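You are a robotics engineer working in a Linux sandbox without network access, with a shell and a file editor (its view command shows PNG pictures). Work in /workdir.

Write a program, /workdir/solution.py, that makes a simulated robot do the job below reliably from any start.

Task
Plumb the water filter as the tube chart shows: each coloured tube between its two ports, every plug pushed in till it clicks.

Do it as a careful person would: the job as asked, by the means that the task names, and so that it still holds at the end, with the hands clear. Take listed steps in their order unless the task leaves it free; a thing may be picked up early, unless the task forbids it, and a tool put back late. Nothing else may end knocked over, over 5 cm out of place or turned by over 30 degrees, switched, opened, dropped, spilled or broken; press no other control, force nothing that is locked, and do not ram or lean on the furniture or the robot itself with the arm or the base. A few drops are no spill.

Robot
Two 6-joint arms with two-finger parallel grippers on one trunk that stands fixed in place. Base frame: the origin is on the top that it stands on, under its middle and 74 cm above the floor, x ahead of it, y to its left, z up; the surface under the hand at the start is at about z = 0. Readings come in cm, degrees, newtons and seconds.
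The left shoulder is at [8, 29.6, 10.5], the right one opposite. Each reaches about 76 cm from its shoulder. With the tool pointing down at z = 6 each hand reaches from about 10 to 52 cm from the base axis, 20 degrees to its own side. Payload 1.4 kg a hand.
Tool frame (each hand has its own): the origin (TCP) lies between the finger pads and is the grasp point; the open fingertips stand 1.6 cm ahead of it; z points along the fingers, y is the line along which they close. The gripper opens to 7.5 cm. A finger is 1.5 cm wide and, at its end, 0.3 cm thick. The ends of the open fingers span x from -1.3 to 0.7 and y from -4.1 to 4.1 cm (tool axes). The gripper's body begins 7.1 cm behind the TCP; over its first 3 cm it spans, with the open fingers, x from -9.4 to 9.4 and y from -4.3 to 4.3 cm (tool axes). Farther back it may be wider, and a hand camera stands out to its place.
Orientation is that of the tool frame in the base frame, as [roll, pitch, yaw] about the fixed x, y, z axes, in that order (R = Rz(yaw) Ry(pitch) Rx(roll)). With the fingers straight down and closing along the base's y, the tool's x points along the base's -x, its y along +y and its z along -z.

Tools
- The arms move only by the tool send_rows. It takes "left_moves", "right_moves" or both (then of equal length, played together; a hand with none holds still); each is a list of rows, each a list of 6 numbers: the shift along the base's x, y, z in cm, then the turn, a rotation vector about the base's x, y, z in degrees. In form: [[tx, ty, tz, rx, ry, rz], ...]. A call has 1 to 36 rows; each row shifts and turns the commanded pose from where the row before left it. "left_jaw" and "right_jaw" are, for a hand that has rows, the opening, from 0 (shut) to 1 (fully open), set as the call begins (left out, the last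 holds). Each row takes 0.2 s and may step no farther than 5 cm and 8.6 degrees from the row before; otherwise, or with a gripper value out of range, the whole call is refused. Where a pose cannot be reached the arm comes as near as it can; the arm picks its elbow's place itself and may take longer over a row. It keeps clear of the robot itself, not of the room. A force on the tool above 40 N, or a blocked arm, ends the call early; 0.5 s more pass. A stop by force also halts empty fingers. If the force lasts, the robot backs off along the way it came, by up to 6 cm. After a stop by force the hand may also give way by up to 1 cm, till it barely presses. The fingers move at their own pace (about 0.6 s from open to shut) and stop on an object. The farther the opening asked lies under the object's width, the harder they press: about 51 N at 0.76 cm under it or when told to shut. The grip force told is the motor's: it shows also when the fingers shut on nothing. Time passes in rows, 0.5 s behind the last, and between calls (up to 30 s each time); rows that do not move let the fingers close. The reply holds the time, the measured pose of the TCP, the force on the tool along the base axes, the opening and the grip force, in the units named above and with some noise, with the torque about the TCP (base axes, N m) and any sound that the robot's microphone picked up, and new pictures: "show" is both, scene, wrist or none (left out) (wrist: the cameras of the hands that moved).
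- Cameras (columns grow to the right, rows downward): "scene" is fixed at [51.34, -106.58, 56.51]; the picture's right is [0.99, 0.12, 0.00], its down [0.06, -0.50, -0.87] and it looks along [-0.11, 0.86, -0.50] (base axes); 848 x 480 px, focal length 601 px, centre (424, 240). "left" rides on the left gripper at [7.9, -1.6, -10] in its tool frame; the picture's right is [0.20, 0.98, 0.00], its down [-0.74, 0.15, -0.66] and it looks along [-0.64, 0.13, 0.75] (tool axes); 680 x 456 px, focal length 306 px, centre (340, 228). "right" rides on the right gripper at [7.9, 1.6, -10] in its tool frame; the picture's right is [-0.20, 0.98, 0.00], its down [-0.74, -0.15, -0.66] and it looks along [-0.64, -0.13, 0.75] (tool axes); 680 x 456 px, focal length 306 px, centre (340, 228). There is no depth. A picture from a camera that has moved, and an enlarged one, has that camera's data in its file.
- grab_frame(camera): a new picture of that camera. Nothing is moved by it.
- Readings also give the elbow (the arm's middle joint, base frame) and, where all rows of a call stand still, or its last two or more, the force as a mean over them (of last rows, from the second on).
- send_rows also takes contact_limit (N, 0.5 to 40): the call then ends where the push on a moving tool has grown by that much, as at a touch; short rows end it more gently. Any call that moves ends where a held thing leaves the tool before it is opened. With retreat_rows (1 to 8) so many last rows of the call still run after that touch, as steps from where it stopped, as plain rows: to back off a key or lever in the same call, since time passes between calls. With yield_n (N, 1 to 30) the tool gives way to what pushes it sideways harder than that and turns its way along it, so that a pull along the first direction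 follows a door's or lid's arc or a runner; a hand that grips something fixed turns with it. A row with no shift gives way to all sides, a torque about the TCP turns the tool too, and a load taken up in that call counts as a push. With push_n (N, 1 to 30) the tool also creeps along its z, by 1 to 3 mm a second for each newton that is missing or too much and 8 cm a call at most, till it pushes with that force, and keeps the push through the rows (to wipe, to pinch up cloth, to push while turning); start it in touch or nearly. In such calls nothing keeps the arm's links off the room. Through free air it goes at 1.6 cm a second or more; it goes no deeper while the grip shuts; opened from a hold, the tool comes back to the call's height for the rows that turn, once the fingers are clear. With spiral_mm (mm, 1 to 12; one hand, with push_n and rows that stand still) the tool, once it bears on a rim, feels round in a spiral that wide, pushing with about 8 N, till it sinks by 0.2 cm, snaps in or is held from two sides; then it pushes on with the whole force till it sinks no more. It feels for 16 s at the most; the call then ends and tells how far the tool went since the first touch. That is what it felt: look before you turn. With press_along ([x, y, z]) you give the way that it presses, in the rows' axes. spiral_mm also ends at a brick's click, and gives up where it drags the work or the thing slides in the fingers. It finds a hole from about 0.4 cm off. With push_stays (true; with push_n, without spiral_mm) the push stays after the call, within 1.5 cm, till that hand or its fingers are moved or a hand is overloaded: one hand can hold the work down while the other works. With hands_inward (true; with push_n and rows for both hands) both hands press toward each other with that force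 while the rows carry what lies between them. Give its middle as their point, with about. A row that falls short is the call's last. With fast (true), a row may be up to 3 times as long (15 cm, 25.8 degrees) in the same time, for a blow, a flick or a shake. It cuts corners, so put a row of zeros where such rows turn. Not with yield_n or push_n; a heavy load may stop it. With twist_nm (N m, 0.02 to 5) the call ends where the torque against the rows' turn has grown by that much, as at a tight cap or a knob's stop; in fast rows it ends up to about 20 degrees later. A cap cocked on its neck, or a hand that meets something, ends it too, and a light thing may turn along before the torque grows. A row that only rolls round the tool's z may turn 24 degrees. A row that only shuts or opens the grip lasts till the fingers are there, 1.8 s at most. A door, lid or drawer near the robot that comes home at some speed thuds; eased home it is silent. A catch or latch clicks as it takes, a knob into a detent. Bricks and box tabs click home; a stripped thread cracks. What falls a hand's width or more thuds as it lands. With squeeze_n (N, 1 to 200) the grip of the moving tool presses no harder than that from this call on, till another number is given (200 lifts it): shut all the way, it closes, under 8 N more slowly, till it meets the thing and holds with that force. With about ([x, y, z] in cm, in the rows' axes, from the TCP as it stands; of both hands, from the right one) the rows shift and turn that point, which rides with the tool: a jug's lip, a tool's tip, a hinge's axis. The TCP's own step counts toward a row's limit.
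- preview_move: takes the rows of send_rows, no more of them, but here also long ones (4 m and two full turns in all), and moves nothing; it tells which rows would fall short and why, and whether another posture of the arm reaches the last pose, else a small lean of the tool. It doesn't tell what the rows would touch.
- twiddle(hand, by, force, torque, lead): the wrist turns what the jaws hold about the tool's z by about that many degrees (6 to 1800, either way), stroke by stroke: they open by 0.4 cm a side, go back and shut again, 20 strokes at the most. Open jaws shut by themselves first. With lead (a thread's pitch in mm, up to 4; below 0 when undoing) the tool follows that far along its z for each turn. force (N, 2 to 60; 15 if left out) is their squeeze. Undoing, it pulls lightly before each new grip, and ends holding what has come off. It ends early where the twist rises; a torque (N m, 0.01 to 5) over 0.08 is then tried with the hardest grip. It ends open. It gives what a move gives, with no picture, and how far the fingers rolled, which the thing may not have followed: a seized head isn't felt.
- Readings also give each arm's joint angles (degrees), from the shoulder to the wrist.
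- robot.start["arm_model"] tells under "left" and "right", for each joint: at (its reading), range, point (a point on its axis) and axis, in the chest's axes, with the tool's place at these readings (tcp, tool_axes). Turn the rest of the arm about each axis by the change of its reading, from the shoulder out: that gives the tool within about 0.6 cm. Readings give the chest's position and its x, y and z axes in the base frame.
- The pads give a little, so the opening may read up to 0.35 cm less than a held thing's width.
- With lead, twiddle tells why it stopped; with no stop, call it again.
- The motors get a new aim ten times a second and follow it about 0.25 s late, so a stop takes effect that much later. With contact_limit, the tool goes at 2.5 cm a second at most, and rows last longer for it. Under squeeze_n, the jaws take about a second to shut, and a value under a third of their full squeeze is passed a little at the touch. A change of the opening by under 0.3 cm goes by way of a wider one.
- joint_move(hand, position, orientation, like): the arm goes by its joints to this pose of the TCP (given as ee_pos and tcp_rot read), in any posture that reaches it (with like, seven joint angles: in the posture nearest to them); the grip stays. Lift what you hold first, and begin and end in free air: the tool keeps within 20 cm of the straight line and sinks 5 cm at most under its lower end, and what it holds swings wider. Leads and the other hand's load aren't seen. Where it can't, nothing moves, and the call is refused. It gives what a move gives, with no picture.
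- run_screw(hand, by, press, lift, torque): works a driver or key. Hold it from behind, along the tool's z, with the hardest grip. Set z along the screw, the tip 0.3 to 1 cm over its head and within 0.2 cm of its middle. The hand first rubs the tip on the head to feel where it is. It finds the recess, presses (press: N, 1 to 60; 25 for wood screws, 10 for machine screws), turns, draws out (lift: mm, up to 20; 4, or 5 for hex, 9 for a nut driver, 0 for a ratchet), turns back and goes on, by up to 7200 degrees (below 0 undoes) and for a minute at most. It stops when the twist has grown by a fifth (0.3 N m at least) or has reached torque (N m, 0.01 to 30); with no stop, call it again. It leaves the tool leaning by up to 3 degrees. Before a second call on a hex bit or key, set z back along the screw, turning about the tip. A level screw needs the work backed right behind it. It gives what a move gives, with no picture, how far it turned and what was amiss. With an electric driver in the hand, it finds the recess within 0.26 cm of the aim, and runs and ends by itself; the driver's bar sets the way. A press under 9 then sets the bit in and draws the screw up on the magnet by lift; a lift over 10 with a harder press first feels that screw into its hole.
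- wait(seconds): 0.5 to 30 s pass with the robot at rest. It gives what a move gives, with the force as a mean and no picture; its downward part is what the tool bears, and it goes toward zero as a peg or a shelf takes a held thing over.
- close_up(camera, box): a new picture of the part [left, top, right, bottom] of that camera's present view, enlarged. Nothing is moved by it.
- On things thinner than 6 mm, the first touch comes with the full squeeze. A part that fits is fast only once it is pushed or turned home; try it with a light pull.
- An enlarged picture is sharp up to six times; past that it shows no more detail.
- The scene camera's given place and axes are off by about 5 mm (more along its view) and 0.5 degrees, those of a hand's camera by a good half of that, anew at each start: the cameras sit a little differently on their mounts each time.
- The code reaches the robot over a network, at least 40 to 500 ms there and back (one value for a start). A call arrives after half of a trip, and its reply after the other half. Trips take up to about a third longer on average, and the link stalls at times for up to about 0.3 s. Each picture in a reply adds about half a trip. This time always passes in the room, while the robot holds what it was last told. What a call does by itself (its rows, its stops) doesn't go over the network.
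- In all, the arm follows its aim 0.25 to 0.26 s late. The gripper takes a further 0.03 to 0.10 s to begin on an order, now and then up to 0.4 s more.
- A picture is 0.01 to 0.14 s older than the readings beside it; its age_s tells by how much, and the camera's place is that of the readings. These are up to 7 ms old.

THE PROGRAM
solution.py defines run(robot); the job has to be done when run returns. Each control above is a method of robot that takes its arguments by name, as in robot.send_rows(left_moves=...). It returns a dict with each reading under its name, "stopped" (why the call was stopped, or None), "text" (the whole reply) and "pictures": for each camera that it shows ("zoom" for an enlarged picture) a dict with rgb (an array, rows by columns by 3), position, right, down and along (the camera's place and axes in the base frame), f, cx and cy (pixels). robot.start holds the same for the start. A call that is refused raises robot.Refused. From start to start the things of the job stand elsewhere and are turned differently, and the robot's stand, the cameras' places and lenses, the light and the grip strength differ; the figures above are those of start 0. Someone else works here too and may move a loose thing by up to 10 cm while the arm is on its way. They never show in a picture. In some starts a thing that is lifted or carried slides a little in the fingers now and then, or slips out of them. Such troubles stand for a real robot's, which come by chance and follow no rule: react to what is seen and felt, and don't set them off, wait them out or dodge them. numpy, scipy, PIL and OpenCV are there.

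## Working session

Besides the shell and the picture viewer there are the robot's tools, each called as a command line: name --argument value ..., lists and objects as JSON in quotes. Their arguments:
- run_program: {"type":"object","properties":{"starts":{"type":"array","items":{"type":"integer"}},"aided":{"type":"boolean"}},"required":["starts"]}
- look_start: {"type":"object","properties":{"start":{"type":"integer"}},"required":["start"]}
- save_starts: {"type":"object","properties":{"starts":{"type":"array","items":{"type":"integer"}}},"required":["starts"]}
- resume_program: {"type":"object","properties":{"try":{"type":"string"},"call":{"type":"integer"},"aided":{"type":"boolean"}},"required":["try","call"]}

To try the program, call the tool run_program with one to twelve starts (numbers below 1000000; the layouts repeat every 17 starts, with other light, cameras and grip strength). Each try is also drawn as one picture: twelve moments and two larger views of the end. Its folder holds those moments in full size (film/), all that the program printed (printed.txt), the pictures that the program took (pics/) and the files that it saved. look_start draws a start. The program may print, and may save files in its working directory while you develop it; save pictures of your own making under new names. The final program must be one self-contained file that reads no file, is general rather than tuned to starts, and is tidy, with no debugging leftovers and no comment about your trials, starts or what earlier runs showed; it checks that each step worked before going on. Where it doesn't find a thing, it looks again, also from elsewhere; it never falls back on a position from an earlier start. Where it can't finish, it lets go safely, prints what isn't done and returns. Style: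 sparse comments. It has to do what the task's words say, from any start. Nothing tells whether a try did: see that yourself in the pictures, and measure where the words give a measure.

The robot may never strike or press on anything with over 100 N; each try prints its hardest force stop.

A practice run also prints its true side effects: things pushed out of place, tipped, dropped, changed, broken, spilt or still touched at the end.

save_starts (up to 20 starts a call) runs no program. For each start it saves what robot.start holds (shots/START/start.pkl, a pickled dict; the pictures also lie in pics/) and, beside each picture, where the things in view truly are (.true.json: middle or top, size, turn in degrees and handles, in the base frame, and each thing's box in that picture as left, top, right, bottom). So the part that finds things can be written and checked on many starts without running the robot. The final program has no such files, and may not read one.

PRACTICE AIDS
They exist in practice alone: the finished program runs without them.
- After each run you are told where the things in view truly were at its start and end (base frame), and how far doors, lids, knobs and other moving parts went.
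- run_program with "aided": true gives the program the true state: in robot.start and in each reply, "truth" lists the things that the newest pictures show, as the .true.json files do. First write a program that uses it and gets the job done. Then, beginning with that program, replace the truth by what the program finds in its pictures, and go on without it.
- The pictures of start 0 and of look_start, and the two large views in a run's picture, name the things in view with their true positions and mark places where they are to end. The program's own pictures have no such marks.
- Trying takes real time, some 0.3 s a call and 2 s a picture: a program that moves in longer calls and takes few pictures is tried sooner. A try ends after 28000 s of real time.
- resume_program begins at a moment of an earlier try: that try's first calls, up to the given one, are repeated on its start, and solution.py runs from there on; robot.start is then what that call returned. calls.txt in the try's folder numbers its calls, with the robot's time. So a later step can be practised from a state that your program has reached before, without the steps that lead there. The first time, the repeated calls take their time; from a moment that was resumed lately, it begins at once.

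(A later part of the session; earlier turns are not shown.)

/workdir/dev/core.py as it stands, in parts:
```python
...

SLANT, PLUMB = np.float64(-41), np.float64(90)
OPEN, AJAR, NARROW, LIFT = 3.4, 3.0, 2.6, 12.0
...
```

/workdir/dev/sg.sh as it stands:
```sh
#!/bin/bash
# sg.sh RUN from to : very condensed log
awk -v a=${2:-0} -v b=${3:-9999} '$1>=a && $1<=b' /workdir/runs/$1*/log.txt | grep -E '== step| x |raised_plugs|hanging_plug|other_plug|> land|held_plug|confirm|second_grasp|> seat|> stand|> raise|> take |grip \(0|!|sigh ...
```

run_program --starts '[68,74,84,81,71,70,73,80,72,75,82,83]' --aided true

```text
start 68: the program ran to its end; ended at 1036 s after 448 calls; force stops 0; side effects: none; picture: runs/033_start68/film.png
truly, at the start (base frame, cm): red tube middle [57.6, -50.6, 0.4]; red tube plug middle [50.1, -45.1, 0.8], turned 41.0 degrees; red tube plug middle [54.3, -41.9, 0.8], turned -147.0 degrees; orange tube middle [17.2, 17.8, 0.4]; orange tube plug middle [20.6, 8.3, 0.8], turned -156.0 degrees; orange tube plug middle [24.8, 11.3, 0.8], turned 46.0 degrees; yellow tube middle [48.8, -55.0, 0.4]; yellow tube plug middle [40.8, -48.8, 0.8], turned 42.0 degrees; yellow tube plug middle [44.9, -45.7, 0.8], turned -147.0 degrees; green tube middle [-7.3, -6.5, 0.4]; green tube plug middle [2.1, -10.4, 0.8], turned 59.0 degrees; blue tube middle [8.1, 1.9, 0.5]; blue tube plug middle [12.5, -4.0, 0.8], turned -127.0 degrees; blue tube plug middle [15.3, 0.4, 0.8], turned 61.0 degrees; black tube middle [70.3, -37.0, 0.4]; black tube plug middle [60.6, -33.7, 0.8], turned 61.0 degrees
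truly, at the end (base frame, cm): red tube middle [20.8, -13.8, 15.2]; red tube plug middle [13.5, -15.7, 6.9], turned -24.0 degrees; red tube plug middle [27.8, -11.3, 6.9], turned -38.0 degrees; orange tube middle [24.1, -19.8, 15.7]; orange tube plug middle [32.6, -16.4, 6.9], turned 142.0 degrees; orange tube plug middle [15.5, -22.9, 6.9], turned 122.0 degrees; yellow tube middle [28.9, -25.0, 15.7]; yellow tube plug middle [20.3, -28.0, 6.9], turned -56.0 degrees; yellow tube plug middle [37.4, -21.5, 6.9], turned -47.0 degrees; green tube middle [34.1, -30.4, 15.8]; green tube plug middle [42.8, -27.3, 6.9], turned 123.0 degrees; green tube plug middle [25.1, -33.1, 6.9], turned 116.0 degrees; blue tube middle [35.3, -40.6, 13.7]; blue tube plug middle [38.7, -40.3, 6.9], turned 114.0 degrees; blue tube plug middle [31.9, -40.3, 6.9], turned 113.0 degrees; black tube middle [38.6, -35.3, 15.8]
black tube: the hand was stopped
green tube: the fingers missed its plug
All tubes are plugged in.
time 1036 calls 448 cpu 219 real 2018 mem 231

start 74: the program ran to its end; ended at 1181 s after 517 calls; force stops 0; side effects: none; picture: runs/033_start74/film.png
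truly, at the start (base frame, cm): red tube middle [63.7, -44.1, 0.4]; red tube plug middle [57.8, -36.9, 0.8], turned 27.0 degrees; red tube plug middle [62.5, -34.9, 0.8], turned -161.0 degrees; orange tube middle [19.0, 16.0, 0.4]; orange tube plug middle [27.2, 10.1, 0.8], turned -122.0 degrees; orange tube plug middle [29.0, 14.9, 0.8], turned 80.0 degrees; yellow tube middle [57.5, -49.3, 0.4]; yellow tube plug middle [49.5, -43.2, 0.8], turned 42.0 degrees; yellow tube plug middle [53.6, -40.0, 0.8], turned -147.0 degrees; green tube middle [9.6, 2.0, 0.6]; green tube plug middle [4.9, -7.0, 0.7], turned 168.0 degrees; green tube plug middle [9.4, -8.1, 0.7], turned 165.0 degrees; blue tube middle [13.3, 2.4, 0.8]; blue tube plug middle [20.0, -0.7, 0.8], turned 60.0 degrees; blue tube plug middle [20.2, 4.7, 0.8], turned 90.0 degrees; black tube middle [74.6, -31.2, 0.4]
truly, at the end (base frame, cm): red tube middle [32.0, -2.0, 15.2]; red tube plug middle [24.8, -4.6, 6.9], turned -12.0 degrees; red tube plug middle [38.7, 1.0, 6.9], turned -23.0 degrees; orange tube middle [35.9, -7.9, 15.7]; orange tube plug middle [43.9, -3.7, 6.9], turned 145.0 degrees; orange tube plug middle [27.4, -11.6, 6.9], turned 156.0 degrees; yellow tube middle [41.1, -12.7, 15.7]; yellow tube plug middle [32.6, -16.3, 6.9], turned -26.0 degrees; yellow tube plug middle [49.1, -8.5, 6.9], turned -37.0 degrees; green tube middle [46.6, -17.7, 15.8]; green tube plug middle [55.0, -13.8, 6.9], turned 135.0 degrees; green tube plug middle [37.8, -21.0, 6.9], turned 139.0 degrees; blue tube middle [48.4, -27.7, 13.7]; blue tube plug middle [51.8, -27.1, 6.9], turned 76.0 degrees; blue tube plug middle [45.0, -27.6, 6.9], turned 69.0 degrees; black tube middle [51.1, -21.3, 15.8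]
black tube: the arm was stopped on its way
orange tube: its plug did not go in
All tubes are plugged in.
time 1181 calls 517 cpu 178 real 2334 mem 229

start 84: the program ran to its end; ended at 970 s after 428 calls; force stops 0; side effects: none; picture: runs/033_start84/film.png
truly, at the start (base frame, cm): red tube middle [34.3, -63.3, 0.4]; red tube plug middle [35.6, -54.0, 0.8], turned -20.0 degrees; red tube plug middle [40.3, -56.2, 0.8], turned 152.0 degrees; orange tube middle [46.9, 10.8, 0.4]; orange tube plug middle [46.3, 0.8, 0.8], turned -179.0 degrees; orange tube plug middle [51.4, 1.8, 0.8], turned 22.0 degrees; yellow tube middle [21.7, -65.0, 0.4]; yellow tube plug middle [17.2, -55.9, 0.8], turned 16.0 degrees; yellow tube plug middle [22.3, -54.9, 0.8], turned -173.0 degrees; green tube middle [27.0, 13.0, 0.4]; green tube plug middle [23.5, 3.4, 0.8], turned 169.0 degrees; green tube plug middle [28.6, 3.0, 0.8], turned 1.0 degrees; blue tube middle [40.7, 7.2, 0.5]; blue tube plug middle [37.1, 0.8, 0.8], turned 168.0 degrees; blue tube plug middle [42.3, 0.1, 0.8], turned -4.0 degrees; black tube middle [50.4, -66.2, 0.4]
truly, at the end (base frame, cm): red tube middle [35.5, -13.7, 15.3]; red tube plug middle [42.4, -16.6, 6.9], turned 88.0 degrees; red tube plug middle [28.5, -11.3, 6.9], turned 100.0 degrees; orange tube middle [34.4, -20.6, 15.8]; orange tube plug middle [25.6, -18.2, 6.9], turned -96.0 degrees; orange tube plug middle [43.0, -23.6, 6.9], turned -102.0 degrees; yellow tube middle [35.0, -27.6, 15.7]; yellow tube plug middle [43.6, -30.6, 6.9], turned 66.0 degrees; yellow tube plug middle [26.2, -25.1, 6.9], turned 69.0 degrees; green tube middle [35.6, -35.1, 15.8]; green tube plug middle [26.8, -32.1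, 6.9], turned -115.0 degrees; green tube plug middle [44.3, -38.6, 6.9], turned -122.0 degrees; blue tube middle [30.5, -43.9, 13.7]; blue tube plug middle [27.6, -41.9, 6.9], turned -156.0 degrees; blue tube plug middle [32.9, -46.2, 6.9], turned -153.0 degrees; black tube middle [36.4, -41.2, 15.8]
All tubes are plugged in.
time 970 calls 428 cpu 199 real 1956 mem 227

start 81: the program ran to its end; ended at 997 s after 439 calls; force stops 0; side effects: none; picture: runs/033_start81/film.png
truly, at the start (base frame, cm): red tube middle [63.1, -38.7, 0.4]; red tube plug middle [54.7, -34.6, 0.8], turned 52.0 degrees; red tube plug middle [58.3, -30.8, 0.8], turned -137.0 degrees; orange tube middle [18.4, 19.4, 0.4]; orange tube plug middle [23.5, 10.7, 0.8], turned -145.0 degrees; orange tube plug middle [27.1, 14.4, 0.8], turned 56.0 degrees; yellow tube middle [47.0, -40.4, 0.4]; yellow tube plug middle [36.9, -41.6, 0.8], turned 87.0 degrees; yellow tube plug middle [37.7, -36.4, 0.8], turned -102.0 degrees; green tube middle [-2.3, -7.0, 0.4]; green tube plug middle [5.9, -13.1, 0.8], turned -117.0 degrees; green tube plug middle [7.8, -8.3, 0.8], turned 74.0 degrees; blue tube middle [12.0, 11.4, 0.5]; blue tube plug middle [14.4, 4.5, 0.8], turned -143.0 degrees; blue tube plug middle [18.4, 7.9, 0.8], turned 44.0 degrees; black tube middle [71.5, -30.5, 0.4]
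truly, at the end (base frame, cm): red tube middle [31.7, -1.5, 15.2]; red tube plug middle [24.5, -3.7, 6.9], turned -17.0 degrees; red tube plug middle [38.6, 1.2, 6.9], turned -25.0 degrees; orange tube middle [35.4, -7.6, 15.7]; orange tube plug middle [43.5, -3.8, 6.9], turned 144.0 degrees; orange tube plug middle [26.7, -10.8, 6.9], turned 155.0 degrees; yellow tube middle [40.3, -12.5, 15.7]; yellow tube plug middle [31.7, -15.8, 6.9], turned -31.0 degrees; yellow tube plug middle [48.5, -8.7, 6.9], turned -36.0 degrees; green tube middle [45.5, -17.8, 15.9]; green tube plug middle [54.1, -14.4, 7.0], turned 133.0 degrees; green tube plug middle [36.6, -20.7, 6.9], turned 136.0 degrees; blue tube middle [47.0, -27.4, 13.7]; blue tube plug middle [43.6, -27.7, 6.9], turned -113.0 degrees; blue tube plug middle [50.4, -27.5, 6.9], turned -109.0 degrees; black tube middle [50.0, -22.3, 15.8]
red tube: the hand was stopped
All tubes are plugged in.
time 997 calls 439 cpu 168 real 1842 mem 227

start 71: the program ran to its end; ended at 1738 s after 776 calls; force stops 0; side effects: none; picture: runs/033_start71/film.png
truly, at the start (base frame, cm): red tube middle [65.0, -42.4, 0.4]; red tube plug middle [57.7, -36.6, 0.8], turned 39.0 degrees; red tube plug middle [61.9, -33.6, 0.8], turned -149.0 degrees; orange tube middle [24.5, 25.5, 0.4]; orange tube plug middle [26.4, 15.6, 0.8], turned -165.0 degrees; orange tube plug middle [31.0, 17.9, 0.8], turned 37.0 degrees; yellow tube middle [55.7, -52.8, 0.4]; yellow tube plug middle [48.7, -45.5, 0.8], turned 33.0 degrees; yellow tube plug middle [53.3, -43.0, 0.8], turned -156.0 degrees; green tube middle [6.7, 6.1, 0.4]; green tube plug middle [9.6, -3.8, 0.8], turned -154.0 degrees; green tube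 plug middle [14.0, -1.1, 0.8], turned 37.0 degrees; blue tube middle [16.1, 10.8, 0.5]; blue tube plug middle [19.8, 4.5, 0.8], turned -133.0 degrees; blue tube plug middle [23.0, 8.6, 0.8], turned 55.0 degrees; black tube middle [75.1, -32.0, 0.4]
truly, at the end (base frame, cm): red tube middle [24.7, -5.2, 15.2]; red tube plug middle [17.1, -4.0, 6.9], turned -22.0 degrees; red tube plug middle [31.9, -5.5, 6.9], turned -53.0 degrees; orange tube middle [25.4, -13.5, 15.5]; orange tube plug middle [34.3, -12.1, 6.9], turned 117.0 degrees; orange tube plug middle [16.1, -11.4, 6.9], turned 132.0 degrees; yellow tube middle [27.0, -22.4, 13.9]; yellow tube plug middle [18.5, -18.0, 7.0], turned -56.0 degrees; yellow tube plug middle [36.8, -18.7, 7.0], turned -97.0 degrees; green tube middle [26.8, -25.1, 14.6]; green tube plug middle [28.0, -25.2, 3.3], turned 91.0 degrees; green tube plug middle [20.9, -24.5, 7.2], turned 106.0 degrees; blue tube middle [29.0, -37.1, 12.3]; blue tube plug middle [30.6, -36.5, 7.2], turned 85.0 degrees; blue tube plug middle [24.4, -33.9, 7.1], turned 75.0 degrees; black tube middle [21.1, -25.1, 20.0]
black tube: the fingers missed its plug
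black tube: it slipped from the fingers
black tube: the hand was stopped at a port
black tube: its plug is not where it was
black tube: the fingers missed its plug
black tube: its plug is not where it was
black tube: it hangs out of reach
black tube: its second plug is out of reach
black tube: the arm fell short
Not done: the black tube is not plugged into DRAIN
time 1738 calls 776 cpu 330 real 3169 mem 247

start 70: the program ran to its end; ended at 874 s after 399 calls; force stops 0; side effects: none; picture: runs/033_start70/film.png
truly, at the start (base frame, cm): red tube middle [38.3, -61.5, 0.4]; red tube plug middle [33.8, -53.3, 0.8], turned 16.0 degrees; red tube plug middle [38.9, -52.2, 0.8], turned -172.0 degrees; orange tube middle [46.1, 9.3, 0.4]; orange tube plug middle [44.4, -0.7, 0.8], turned 175.0 degrees; orange tube plug middle [49.5, -0.2, 0.8], turned 16.0 degrees; yellow tube middle [18.7, -61.7, 0.4]; yellow tube plug middle [15.3, -52.2, 0.8], turned 10.0 degrees; yellow tube plug middle [20.4, -51.7, 0.8], turned -179.0 degrees; green tube middle [21.2, 10.5, 0.4]; blue tube middle [34.9, 6.3, 0.5]; blue tube plug middle [32.6, -0.7, 0.8], turned 178.0 degrees; blue tube plug middle [37.8, -0.4, 0.8], turned 6.0 degrees; black tube middle [53.3, -59.7, 0.4]; black tube plug middle [51.9, -49.5, 0.8], turned -2.0 degrees; black tube plug middle [57.1, -50.2, 0.8], turned 169.0 degrees
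truly, at the end (base frame, cm): red tube middle [36.6, -12.0, 15.3]; red tube plug middle [43.0, -15.9, 6.9], turned 86.0 degrees; red tube plug middle [30.1, -8.5, 6.9], turned 96.0 degrees; orange tube middle [34.4, -18.7, 15.7]; orange tube plug middle [26.2, -14.9, 6.9], turned -97.0 degrees; orange tube plug middle [42.6, -22.9, 6.9], turned -108.0 degrees; yellow tube middle [34.0, -25.6, 15.7]; yellow tube plug middle [42.1, -29.9, 6.9], turned 71.0 degrees; yellow tube plug middle [25.7, -21.9, 6.9], turned 77.0 degrees; green tube middle [33.5, -33.1, 15.8]; green tube plug middle [25.3, -28.8, 6.9], turned -119.0 degrees; green tube plug middle [41.6, -37.9, 6.9], turned -125.0 degrees; blue tube middle [27.1, -41.0, 13.7]; blue tube plug middle [24.6, -38.7, 6.9], turned -153.0 degrees; blue tube plug middle [29.3, -43.7, 6.9], turned -150.0 degrees; black tube middle [33.3, -39.3, 15.8]
All tubes are plugged in.
time 874 calls 399 cpu 196 real 1822 mem 228

start 73: the program ran to its end; ended at 998 s after 469 calls; force stops 0; side effects: none; picture: runs/033_start73/film.png
truly, at the start (base frame, cm): red tube middle [37.0, -66.4, 0.4]; red tube plug middle [34.4, -57.5, 0.8], turned 3.0 degrees; red tube plug middle [39.6, -57.5, 0.8], turned 175.0 degrees; orange tube middle [46.5, 13.5, 0.4]; orange tube plug middle [44.1, 3.7, 0.8], turned 171.0 degrees; orange tube plug middle [49.3, 3.8, 0.8], turned 12.0 degrees; yellow tube middle [23.9, -66.6, 0.4]; yellow tube plug middle [22.2, -56.7, 0.8], turned -1.0 degrees; yellow tube plug middle [27.4, -57.2, 0.8], turned 170.0 degrees; green tube middle [29.6, 11.4, 0.4]; green tube plug middle [23.6, 3.1, 0.8], turned 154.0 degrees; green tube plug middle [28.5, 1.2, 0.8],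 turned -15.0 degrees; blue tube middle [39.2, 8.2, 0.5]; blue tube plug middle [34.1, 3.0, 0.8], turned 152.0 degrees; blue tube plug middle [38.9, 0.9, 0.8], turned -20.0 degrees; black tube middle [46.7, -66.7, 0.4]
truly, at the end (base frame, cm): red tube middle [39.2, -13.7, 15.3]; red tube plug middle [45.4, -17.7, 6.9], turned 84.0 degrees; red tube plug middle [32.7, -10.1, 6.9], turned 87.0 degrees; orange tube middle [36.8, -20.3, 15.8]; orange tube plug middle [28.6, -16.3, 6.9], turned -95.0 degrees; orange tube plug middle [44.8, -24.7, 6.9], turned -107.0 degrees; yellow tube middle [36.1, -27.3, 15.7]; yellow tube plug middle [44.2, -31.7, 6.9], turned 67.0 degrees; yellow tube plug middle [28.0, -23.3, 6.9], turned 89.0 degrees; green tube middle [35.6, -34.7, 15.8]; green tube plug middle [27.4, -30.3, 6.9], turned -122.0 degrees; green tube plug middle [43.5, -39.7, 6.9], turned -126.0 degrees; blue tube middle [28.9, -42.6, 13.7]; blue tube plug middle [26.5, -40.1, 6.9], turned -166.0 degrees; blue tube plug middle [31.0, -45.2, 6.9], turned -165.0 degrees; black tube middle [35.2, -40.9, 15.8]
All tubes are plugged in.
time 998 calls 469 cpu 210 real 2067 mem 227

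start 80: the program ran to its end; ended at 1242 s after 531 calls; force stops 0; side effects: none; picture: runs/033_start80/film.png
truly, at the start (base frame, cm): red tube middle [38.8, -61.3, 0.4]; red tube plug middle [35.1, -52.9, 0.8], turned 11.0 degrees; red tube plug middle [39.4, -52.2, 0.8], turned -171.0 degrees; orange tube middle [44.9, 11.9, 0.4]; orange tube plug middle [46.3, 1.9, 0.8], turned -168.0 degrees; orange tube plug middle [51.1, 3.9, 0.8], turned 34.0 degrees; yellow tube middle [13.8, -53.3, 0.4]; yellow tube plug middle [17.7, -44.0, 0.8], turned 168.0 degrees; green tube middle [20.3, 8.1, 0.4]; green tube plug middle [19.3, -2.1, 0.8], turned -176.0 degrees; green tube plug middle [24.5, -1.3, 0.8], turned 15.0 degrees; blue tube middle [32.7, 4.4, 0.5]; blue tube plug middle [32.5, -2.9, 0.8], turned -164.0 degrees; blue tube plug middle [37.4, -1.1, 0.8], turned 24.0 degrees; black tube middle [50.6, -62.3, 0.6]; black tube plug middle [51.0, -52.4, 0.8], turned -57.0 degrees
truly, at the end (base frame, cm): red tube middle [39.4, -13.8, 15.3]; red tube plug middle [45.9, -17.4, 6.9], turned 78.0 degrees; red tube plug middle [32.8, -10.4, 6.9], turned 103.0 degrees; orange tube middle [37.5, -20.3, 15.8]; orange tube plug middle [29.1, -16.9, 6.9], turned -104.0 degrees; orange tube plug middle [45.6, -24.4, 6.9], turned -105.0 degrees; yellow tube middle [37.2, -27.3, 15.8]; yellow tube plug middle [45.4, -31.4, 6.9], turned 76.0 degrees; yellow tube plug middle [28.8, -23.8, 6.9], turned 76.0 degrees; green tube middle [37.0, -34.7, 15.8]; green tube plug middle [28.5, -30.8, 6.9], turned -130.0 degrees; green tube plug middle [45.1, -39.4, 6.9], turned -121.0 degrees; blue tube middle [30.6, -43.0, 13.7]; blue tube plug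 middle [28.1, -40.7, 6.9], turned -148.0 degrees; blue tube plug middle [32.9, -45.6, 6.9], turned -153.0 degrees; black tube middle [36.4, -41.6, 15.8]
All tubes are plugged in.
time 1241 calls 531 cpu 194 real 2462 mem 229

start 72: the program ran to its end; ended at 874 s after 408 calls; force stops 0; side effects: none; picture: runs/033_start72/film.png
truly, at the start (base frame, cm): red tube middle [37.4, -65.8, 0.4]; red tube plug middle [33.8, -57.2, 0.8], turned 10.0 degrees; red tube plug middle [39.0, -56.6, 0.8], turned -178.0 degrees; orange tube middle [47.0, 11.6, 0.4]; orange tube plug middle [46.1, 1.6, 0.8], turned 180.0 degrees; orange tube plug middle [51.2, 2.5, 0.8], turned 21.0 degrees; yellow tube middle [19.6, -54.6, 0.4]; yellow tube plug middle [15.1, -45.6, 0.8], turned 16.0 degrees; yellow tube plug middle [20.2, -44.5, 0.8], turned -173.0 degrees; green tube middle [16.1, 5.1, 0.4]; green tube plug middle [15.9, -5.1, 0.8], turned -171.0 degrees; green tube plug middle [21.0, -3.8, 0.8], turned 20.0 degrees; blue tube middle [34.2, 8.2, 0.5]; blue tube plug middle [33.8, 0.9, 0.8], turned -167.0 degrees; blue tube plug middle [38.8, 2.5, 0.8], turned 21.0 degrees; black tube middle [49.6, -66.0, 0.4]
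truly, at the end (base frame, cm): red tube middle [40.1, -12.4, 15.3]; red tube plug middle [46.8, -15.8, 6.9], turned 78.0 degrees; red tube plug middle [33.3, -9.6, 6.9], turned 78.0 degrees; orange tube middle [38.5, -19.3, 15.8]; orange tube plug middle [29.9, -16.3, 6.9], turned -99.0 degrees; orange tube plug middle [47.0, -22.8, 6.9], turned -109.0 degrees; yellow tube middle [38.7, -26.2, 15.7]; yellow tube plug middle [47.1, -29.8, 6.9], turned 72.0 degrees; yellow tube plug middle [30.1, -23.3, 6.9], turned 73.0 degrees; green tube middle [38.9, -33.8, 15.8]; green tube plug middle [30.3, -30.3, 6.9], turned -118.0 degrees; green tube plug middle [47.3, -37.8, 6.9], turned -130.0 degrees; blue tube middle [33.2, -42.3, 13.7]; blue tube plug middle [30.5, -40.2, 6.9], turned -150.0 degrees; blue tube plug middle [35.6, -44.7, 6.9], turned -149.0 degrees; black tube middle [39.2, -40.0, 15.8]
All tubes are plugged in.
time 873 calls 408 cpu 188 real 1754 mem 227

start 75: the program ran to its end; ended at 1123 s after 467 calls; force stops 0; side effects: none; picture: runs/033_start75/film.png
truly, at the start (base frame, cm): red tube middle [66.7, -41.0, 0.4]; red tube plug middle [58.7, -36.1, 0.8], turned 46.0 degrees; red tube plug middle [62.6, -32.6, 0.8], turned -142.0 degrees; orange tube middle [21.3, 21.0, 0.4]; orange tube plug middle [27.0, 12.6, 0.8], turned -141.0 degrees; orange tube plug middle [30.4, 16.5, 0.8], turned 60.0 degrees; yellow tube middle [61.2, -48.3, 0.4]; yellow tube plug middle [51.6, -45.1, 0.8], turned 61.0 degrees; yellow tube plug middle [54.5, -40.7, 0.8], turned -128.0 degrees; green tube middle [4.8, 9.8, 0.4]; green tube plug middle [8.6, 0.3, 0.8], turned -149.0 degrees; green tube plug middle [12.7, 3.4,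 0.8], turned 43.0 degrees; blue tube middle [15.0, 10.3, 0.5]; black tube middle [75.0, -34.0, 0.4]; black tube plug middle [67.7, -26.8, 0.8], turned 36.0 degrees; black tube plug middle [72.1, -24.2, 0.8], turned -154.0 degrees
truly, at the end (base frame, cm): red tube middle [25.5, -7.9, 15.2]; red tube plug middle [18.6, -10.9, 6.9], turned 11.0 degrees; red tube plug middle [31.9, -4.3, 7.0], turned -18.0 degrees; orange tube middle [30.0, -13.5, 15.7]; orange tube plug middle [37.5, -8.6, 6.9], turned 151.0 degrees; orange tube plug middle [21.7, -17.7, 6.9], turned 168.0 degrees; yellow tube middle [35.4, -17.7, 15.7]; yellow tube plug middle [27.2, -22.0, 6.9], turned -36.0 degrees; yellow tube plug middle [43.0, -12.8, 6.9], turned -38.0 degrees; green tube middle [41.3, -22.2, 15.8]; green tube plug middle [49.4, -17.7, 6.9], turned 131.0 degrees; green tube plug middle [32.8, -26.2, 6.9], turned 127.0 degrees; blue tube middle [44.1, -32.0, 13.7]; blue tube plug middle [47.3, -31.2, 6.9], turned 123.0 degrees; blue tube plug middle [40.6, -32.3, 6.9], turned 129.0 degrees; black tube middle [46.3, -26.1, 15.8]
All tubes are plugged in.
time 1122 calls 467 cpu 177 real 2057 mem 227

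start 82: the program ran to its end; ended at 1006 s after 451 calls; force stops 0; side effects: none; picture: runs/033_start82/film.png
truly, at the start (base frame, cm): red tube middle [36.3, -66.6, 0.4]; red tube plug middle [33.5, -57.7, 0.8], turned 6.0 degrees; red tube plug middle [38.7, -57.6, 0.8], turned 177.0 degrees; orange tube middle [51.8, 9.5, 0.4]; orange tube plug middle [46.6, 0.9, 0.8], turned 154.0 degrees; orange tube plug middle [51.6, -0.5, 0.8], turned -5.0 degrees; yellow tube middle [22.5, -64.1, 0.4]; yellow tube plug middle [17.3, -55.5, 0.8], turned 21.0 degrees; yellow tube plug middle [22.4, -54.0, 0.8], turned -169.0 degrees; green tube middle [21.2, 12.3, 0.4]; green tube plug middle [22.6, 2.2, 0.8], turned -163.0 degrees; green tube plug middle [27.4, 4.2, 0.8], turned 29.0 degrees; blue tube middle [37.2, 7.3, 0.5]; blue tube plug middle [37.4, 0.0, 0.8], turned -162.0 degrees; blue tube plug middle [42.2, 2.0, 0.8], turned 26.0 degrees; black tube middle [44.7, -67.0, 0.4]
truly, at the end (base frame, cm): red tube middle [35.9, -12.7, 15.3]; red tube plug middle [42.1, -16.8, 6.9], turned 64.0 degrees; red tube plug middle [29.5, -8.8, 6.9], turned 97.0 degrees; orange tube middle [33.2, -19.3, 15.1]; orange tube plug middle [41.3, -23.8, 6.9], turned -97.0 degrees; orange tube plug middle [25.4, -15.0, 6.9], turned -81.0 degrees; yellow tube middle [32.6, -26.2, 15.7]; yellow tube plug middle [40.5, -30.7, 6.9], turned 64.0 degrees; yellow tube plug middle [24.5, -21.9, 6.9], turned 88.0 degrees; green tube middle [31.9, -33.6, 15.8]; green tube plug middle [23.8, -28.9, 6.9], turned -118.0 degrees; green tube plug middle [39.7, -38.7, 6.9], turned -126.0 degrees; blue tube middle [25.0, -41.2, 13.7]; blue tube plug middle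 [22.6, -38.7, 6.9], turned -156.0 degrees; blue tube plug middle [27.0, -43.9, 6.9], turned -162.0 degrees; black tube middle [31.2, -39.8, 15.8]
orange tube: the hand was stopped
orange tube: a pose is out of reach
All tubes are plugged in.
time 1006 calls 451 cpu 222 real 1985 mem 227

start 83: the program ran to its end; ended at 1238 s after 540 calls; force stops 0; side effects: none; picture: runs/033_start83/film.png
truly, at the start (base frame, cm): red tube middle [36.7, -67.0, 0.4]; red tube plug middle [33.5, -58.3, 0.8], turned 8.0 degrees; red tube plug middle [38.7, -57.9, 0.8], turned 179.0 degrees; orange tube middle [53.9, 9.9, 0.4]; orange tube plug middle [50.4, 0.5, 0.8], turned 164.0 degrees; orange tube plug middle [55.5, -0.1, 0.8], turned 5.0 degrees; yellow tube middle [13.3, -51.9, 0.4]; yellow tube plug middle [15.5, -42.0, 0.8], turned -23.0 degrees; yellow tube plug middle [20.1, -44.5, 0.8], turned 148.0 degrees; green tube middle [19.4, 8.4, 0.4]; green tube plug middle [19.7, -1.9, 0.8], turned -169.0 degrees; green tube plug middle [24.7, -0.4, 0.8], turned 23.0 degrees; blue tube middle [35.1, 4.9, 0.5]; blue tube plug middle [36.6, -2.3, 0.8], turned -151.0 degrees; blue tube plug middle [41.0, 0.5, 0.8], turned 37.0 degrees; black tube middle [49.9, -66.3, 0.4]
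truly, at the end (base frame, cm): red tube middle [39.8, -14.4, 15.3]; red tube plug middle [46.5, -17.8, 6.9], turned 81.0 degrees; red tube plug middle [33.0, -11.5, 6.9], turned 90.0 degrees; orange tube middle [38.2, -21.3, 15.7]; orange tube plug middle [29.6, -18.2, 6.9], turned -98.0 degrees; orange tube plug middle [46.6, -24.8, 6.9], turned -109.0 degrees; yellow tube middle [38.4, -28.2, 15.7]; yellow tube plug middle [46.8, -31.8, 6.9], turned 59.0 degrees; yellow tube plug middle [29.8, -25.2, 6.9], turned 61.0 degrees; green tube middle [38.5, -35.7, 15.8]; green tube plug middle [29.9, -32.2, 6.9], turned -128.0 degrees; green tube plug middle [46.9, -39.8, 6.9], turned -127.0 degrees; blue tube middle [32.8, -44.2, 13.7]; blue tube plug middle [30.0, -42.1, 6.9], turned -150.0 degrees; blue tube plug middle [35.1, -46.7, 6.9], turned -147.0 degrees; black tube middle [32.9, -41.5, 15.3]
red tube: it slipped from the fingers
orange tube: the hand was stopped
black tube: its plug is not where it was
black tube: the fingers missed its plug
black tube: its plug is not where it was
black tube: the fingers missed its plug
black tube: its plug is not where it was
black tube: the fingers missed its plug
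black tube: its second plug is out of reach
aborted
time 1238 calls 540 cpu 301 real 2250 mem 245
```

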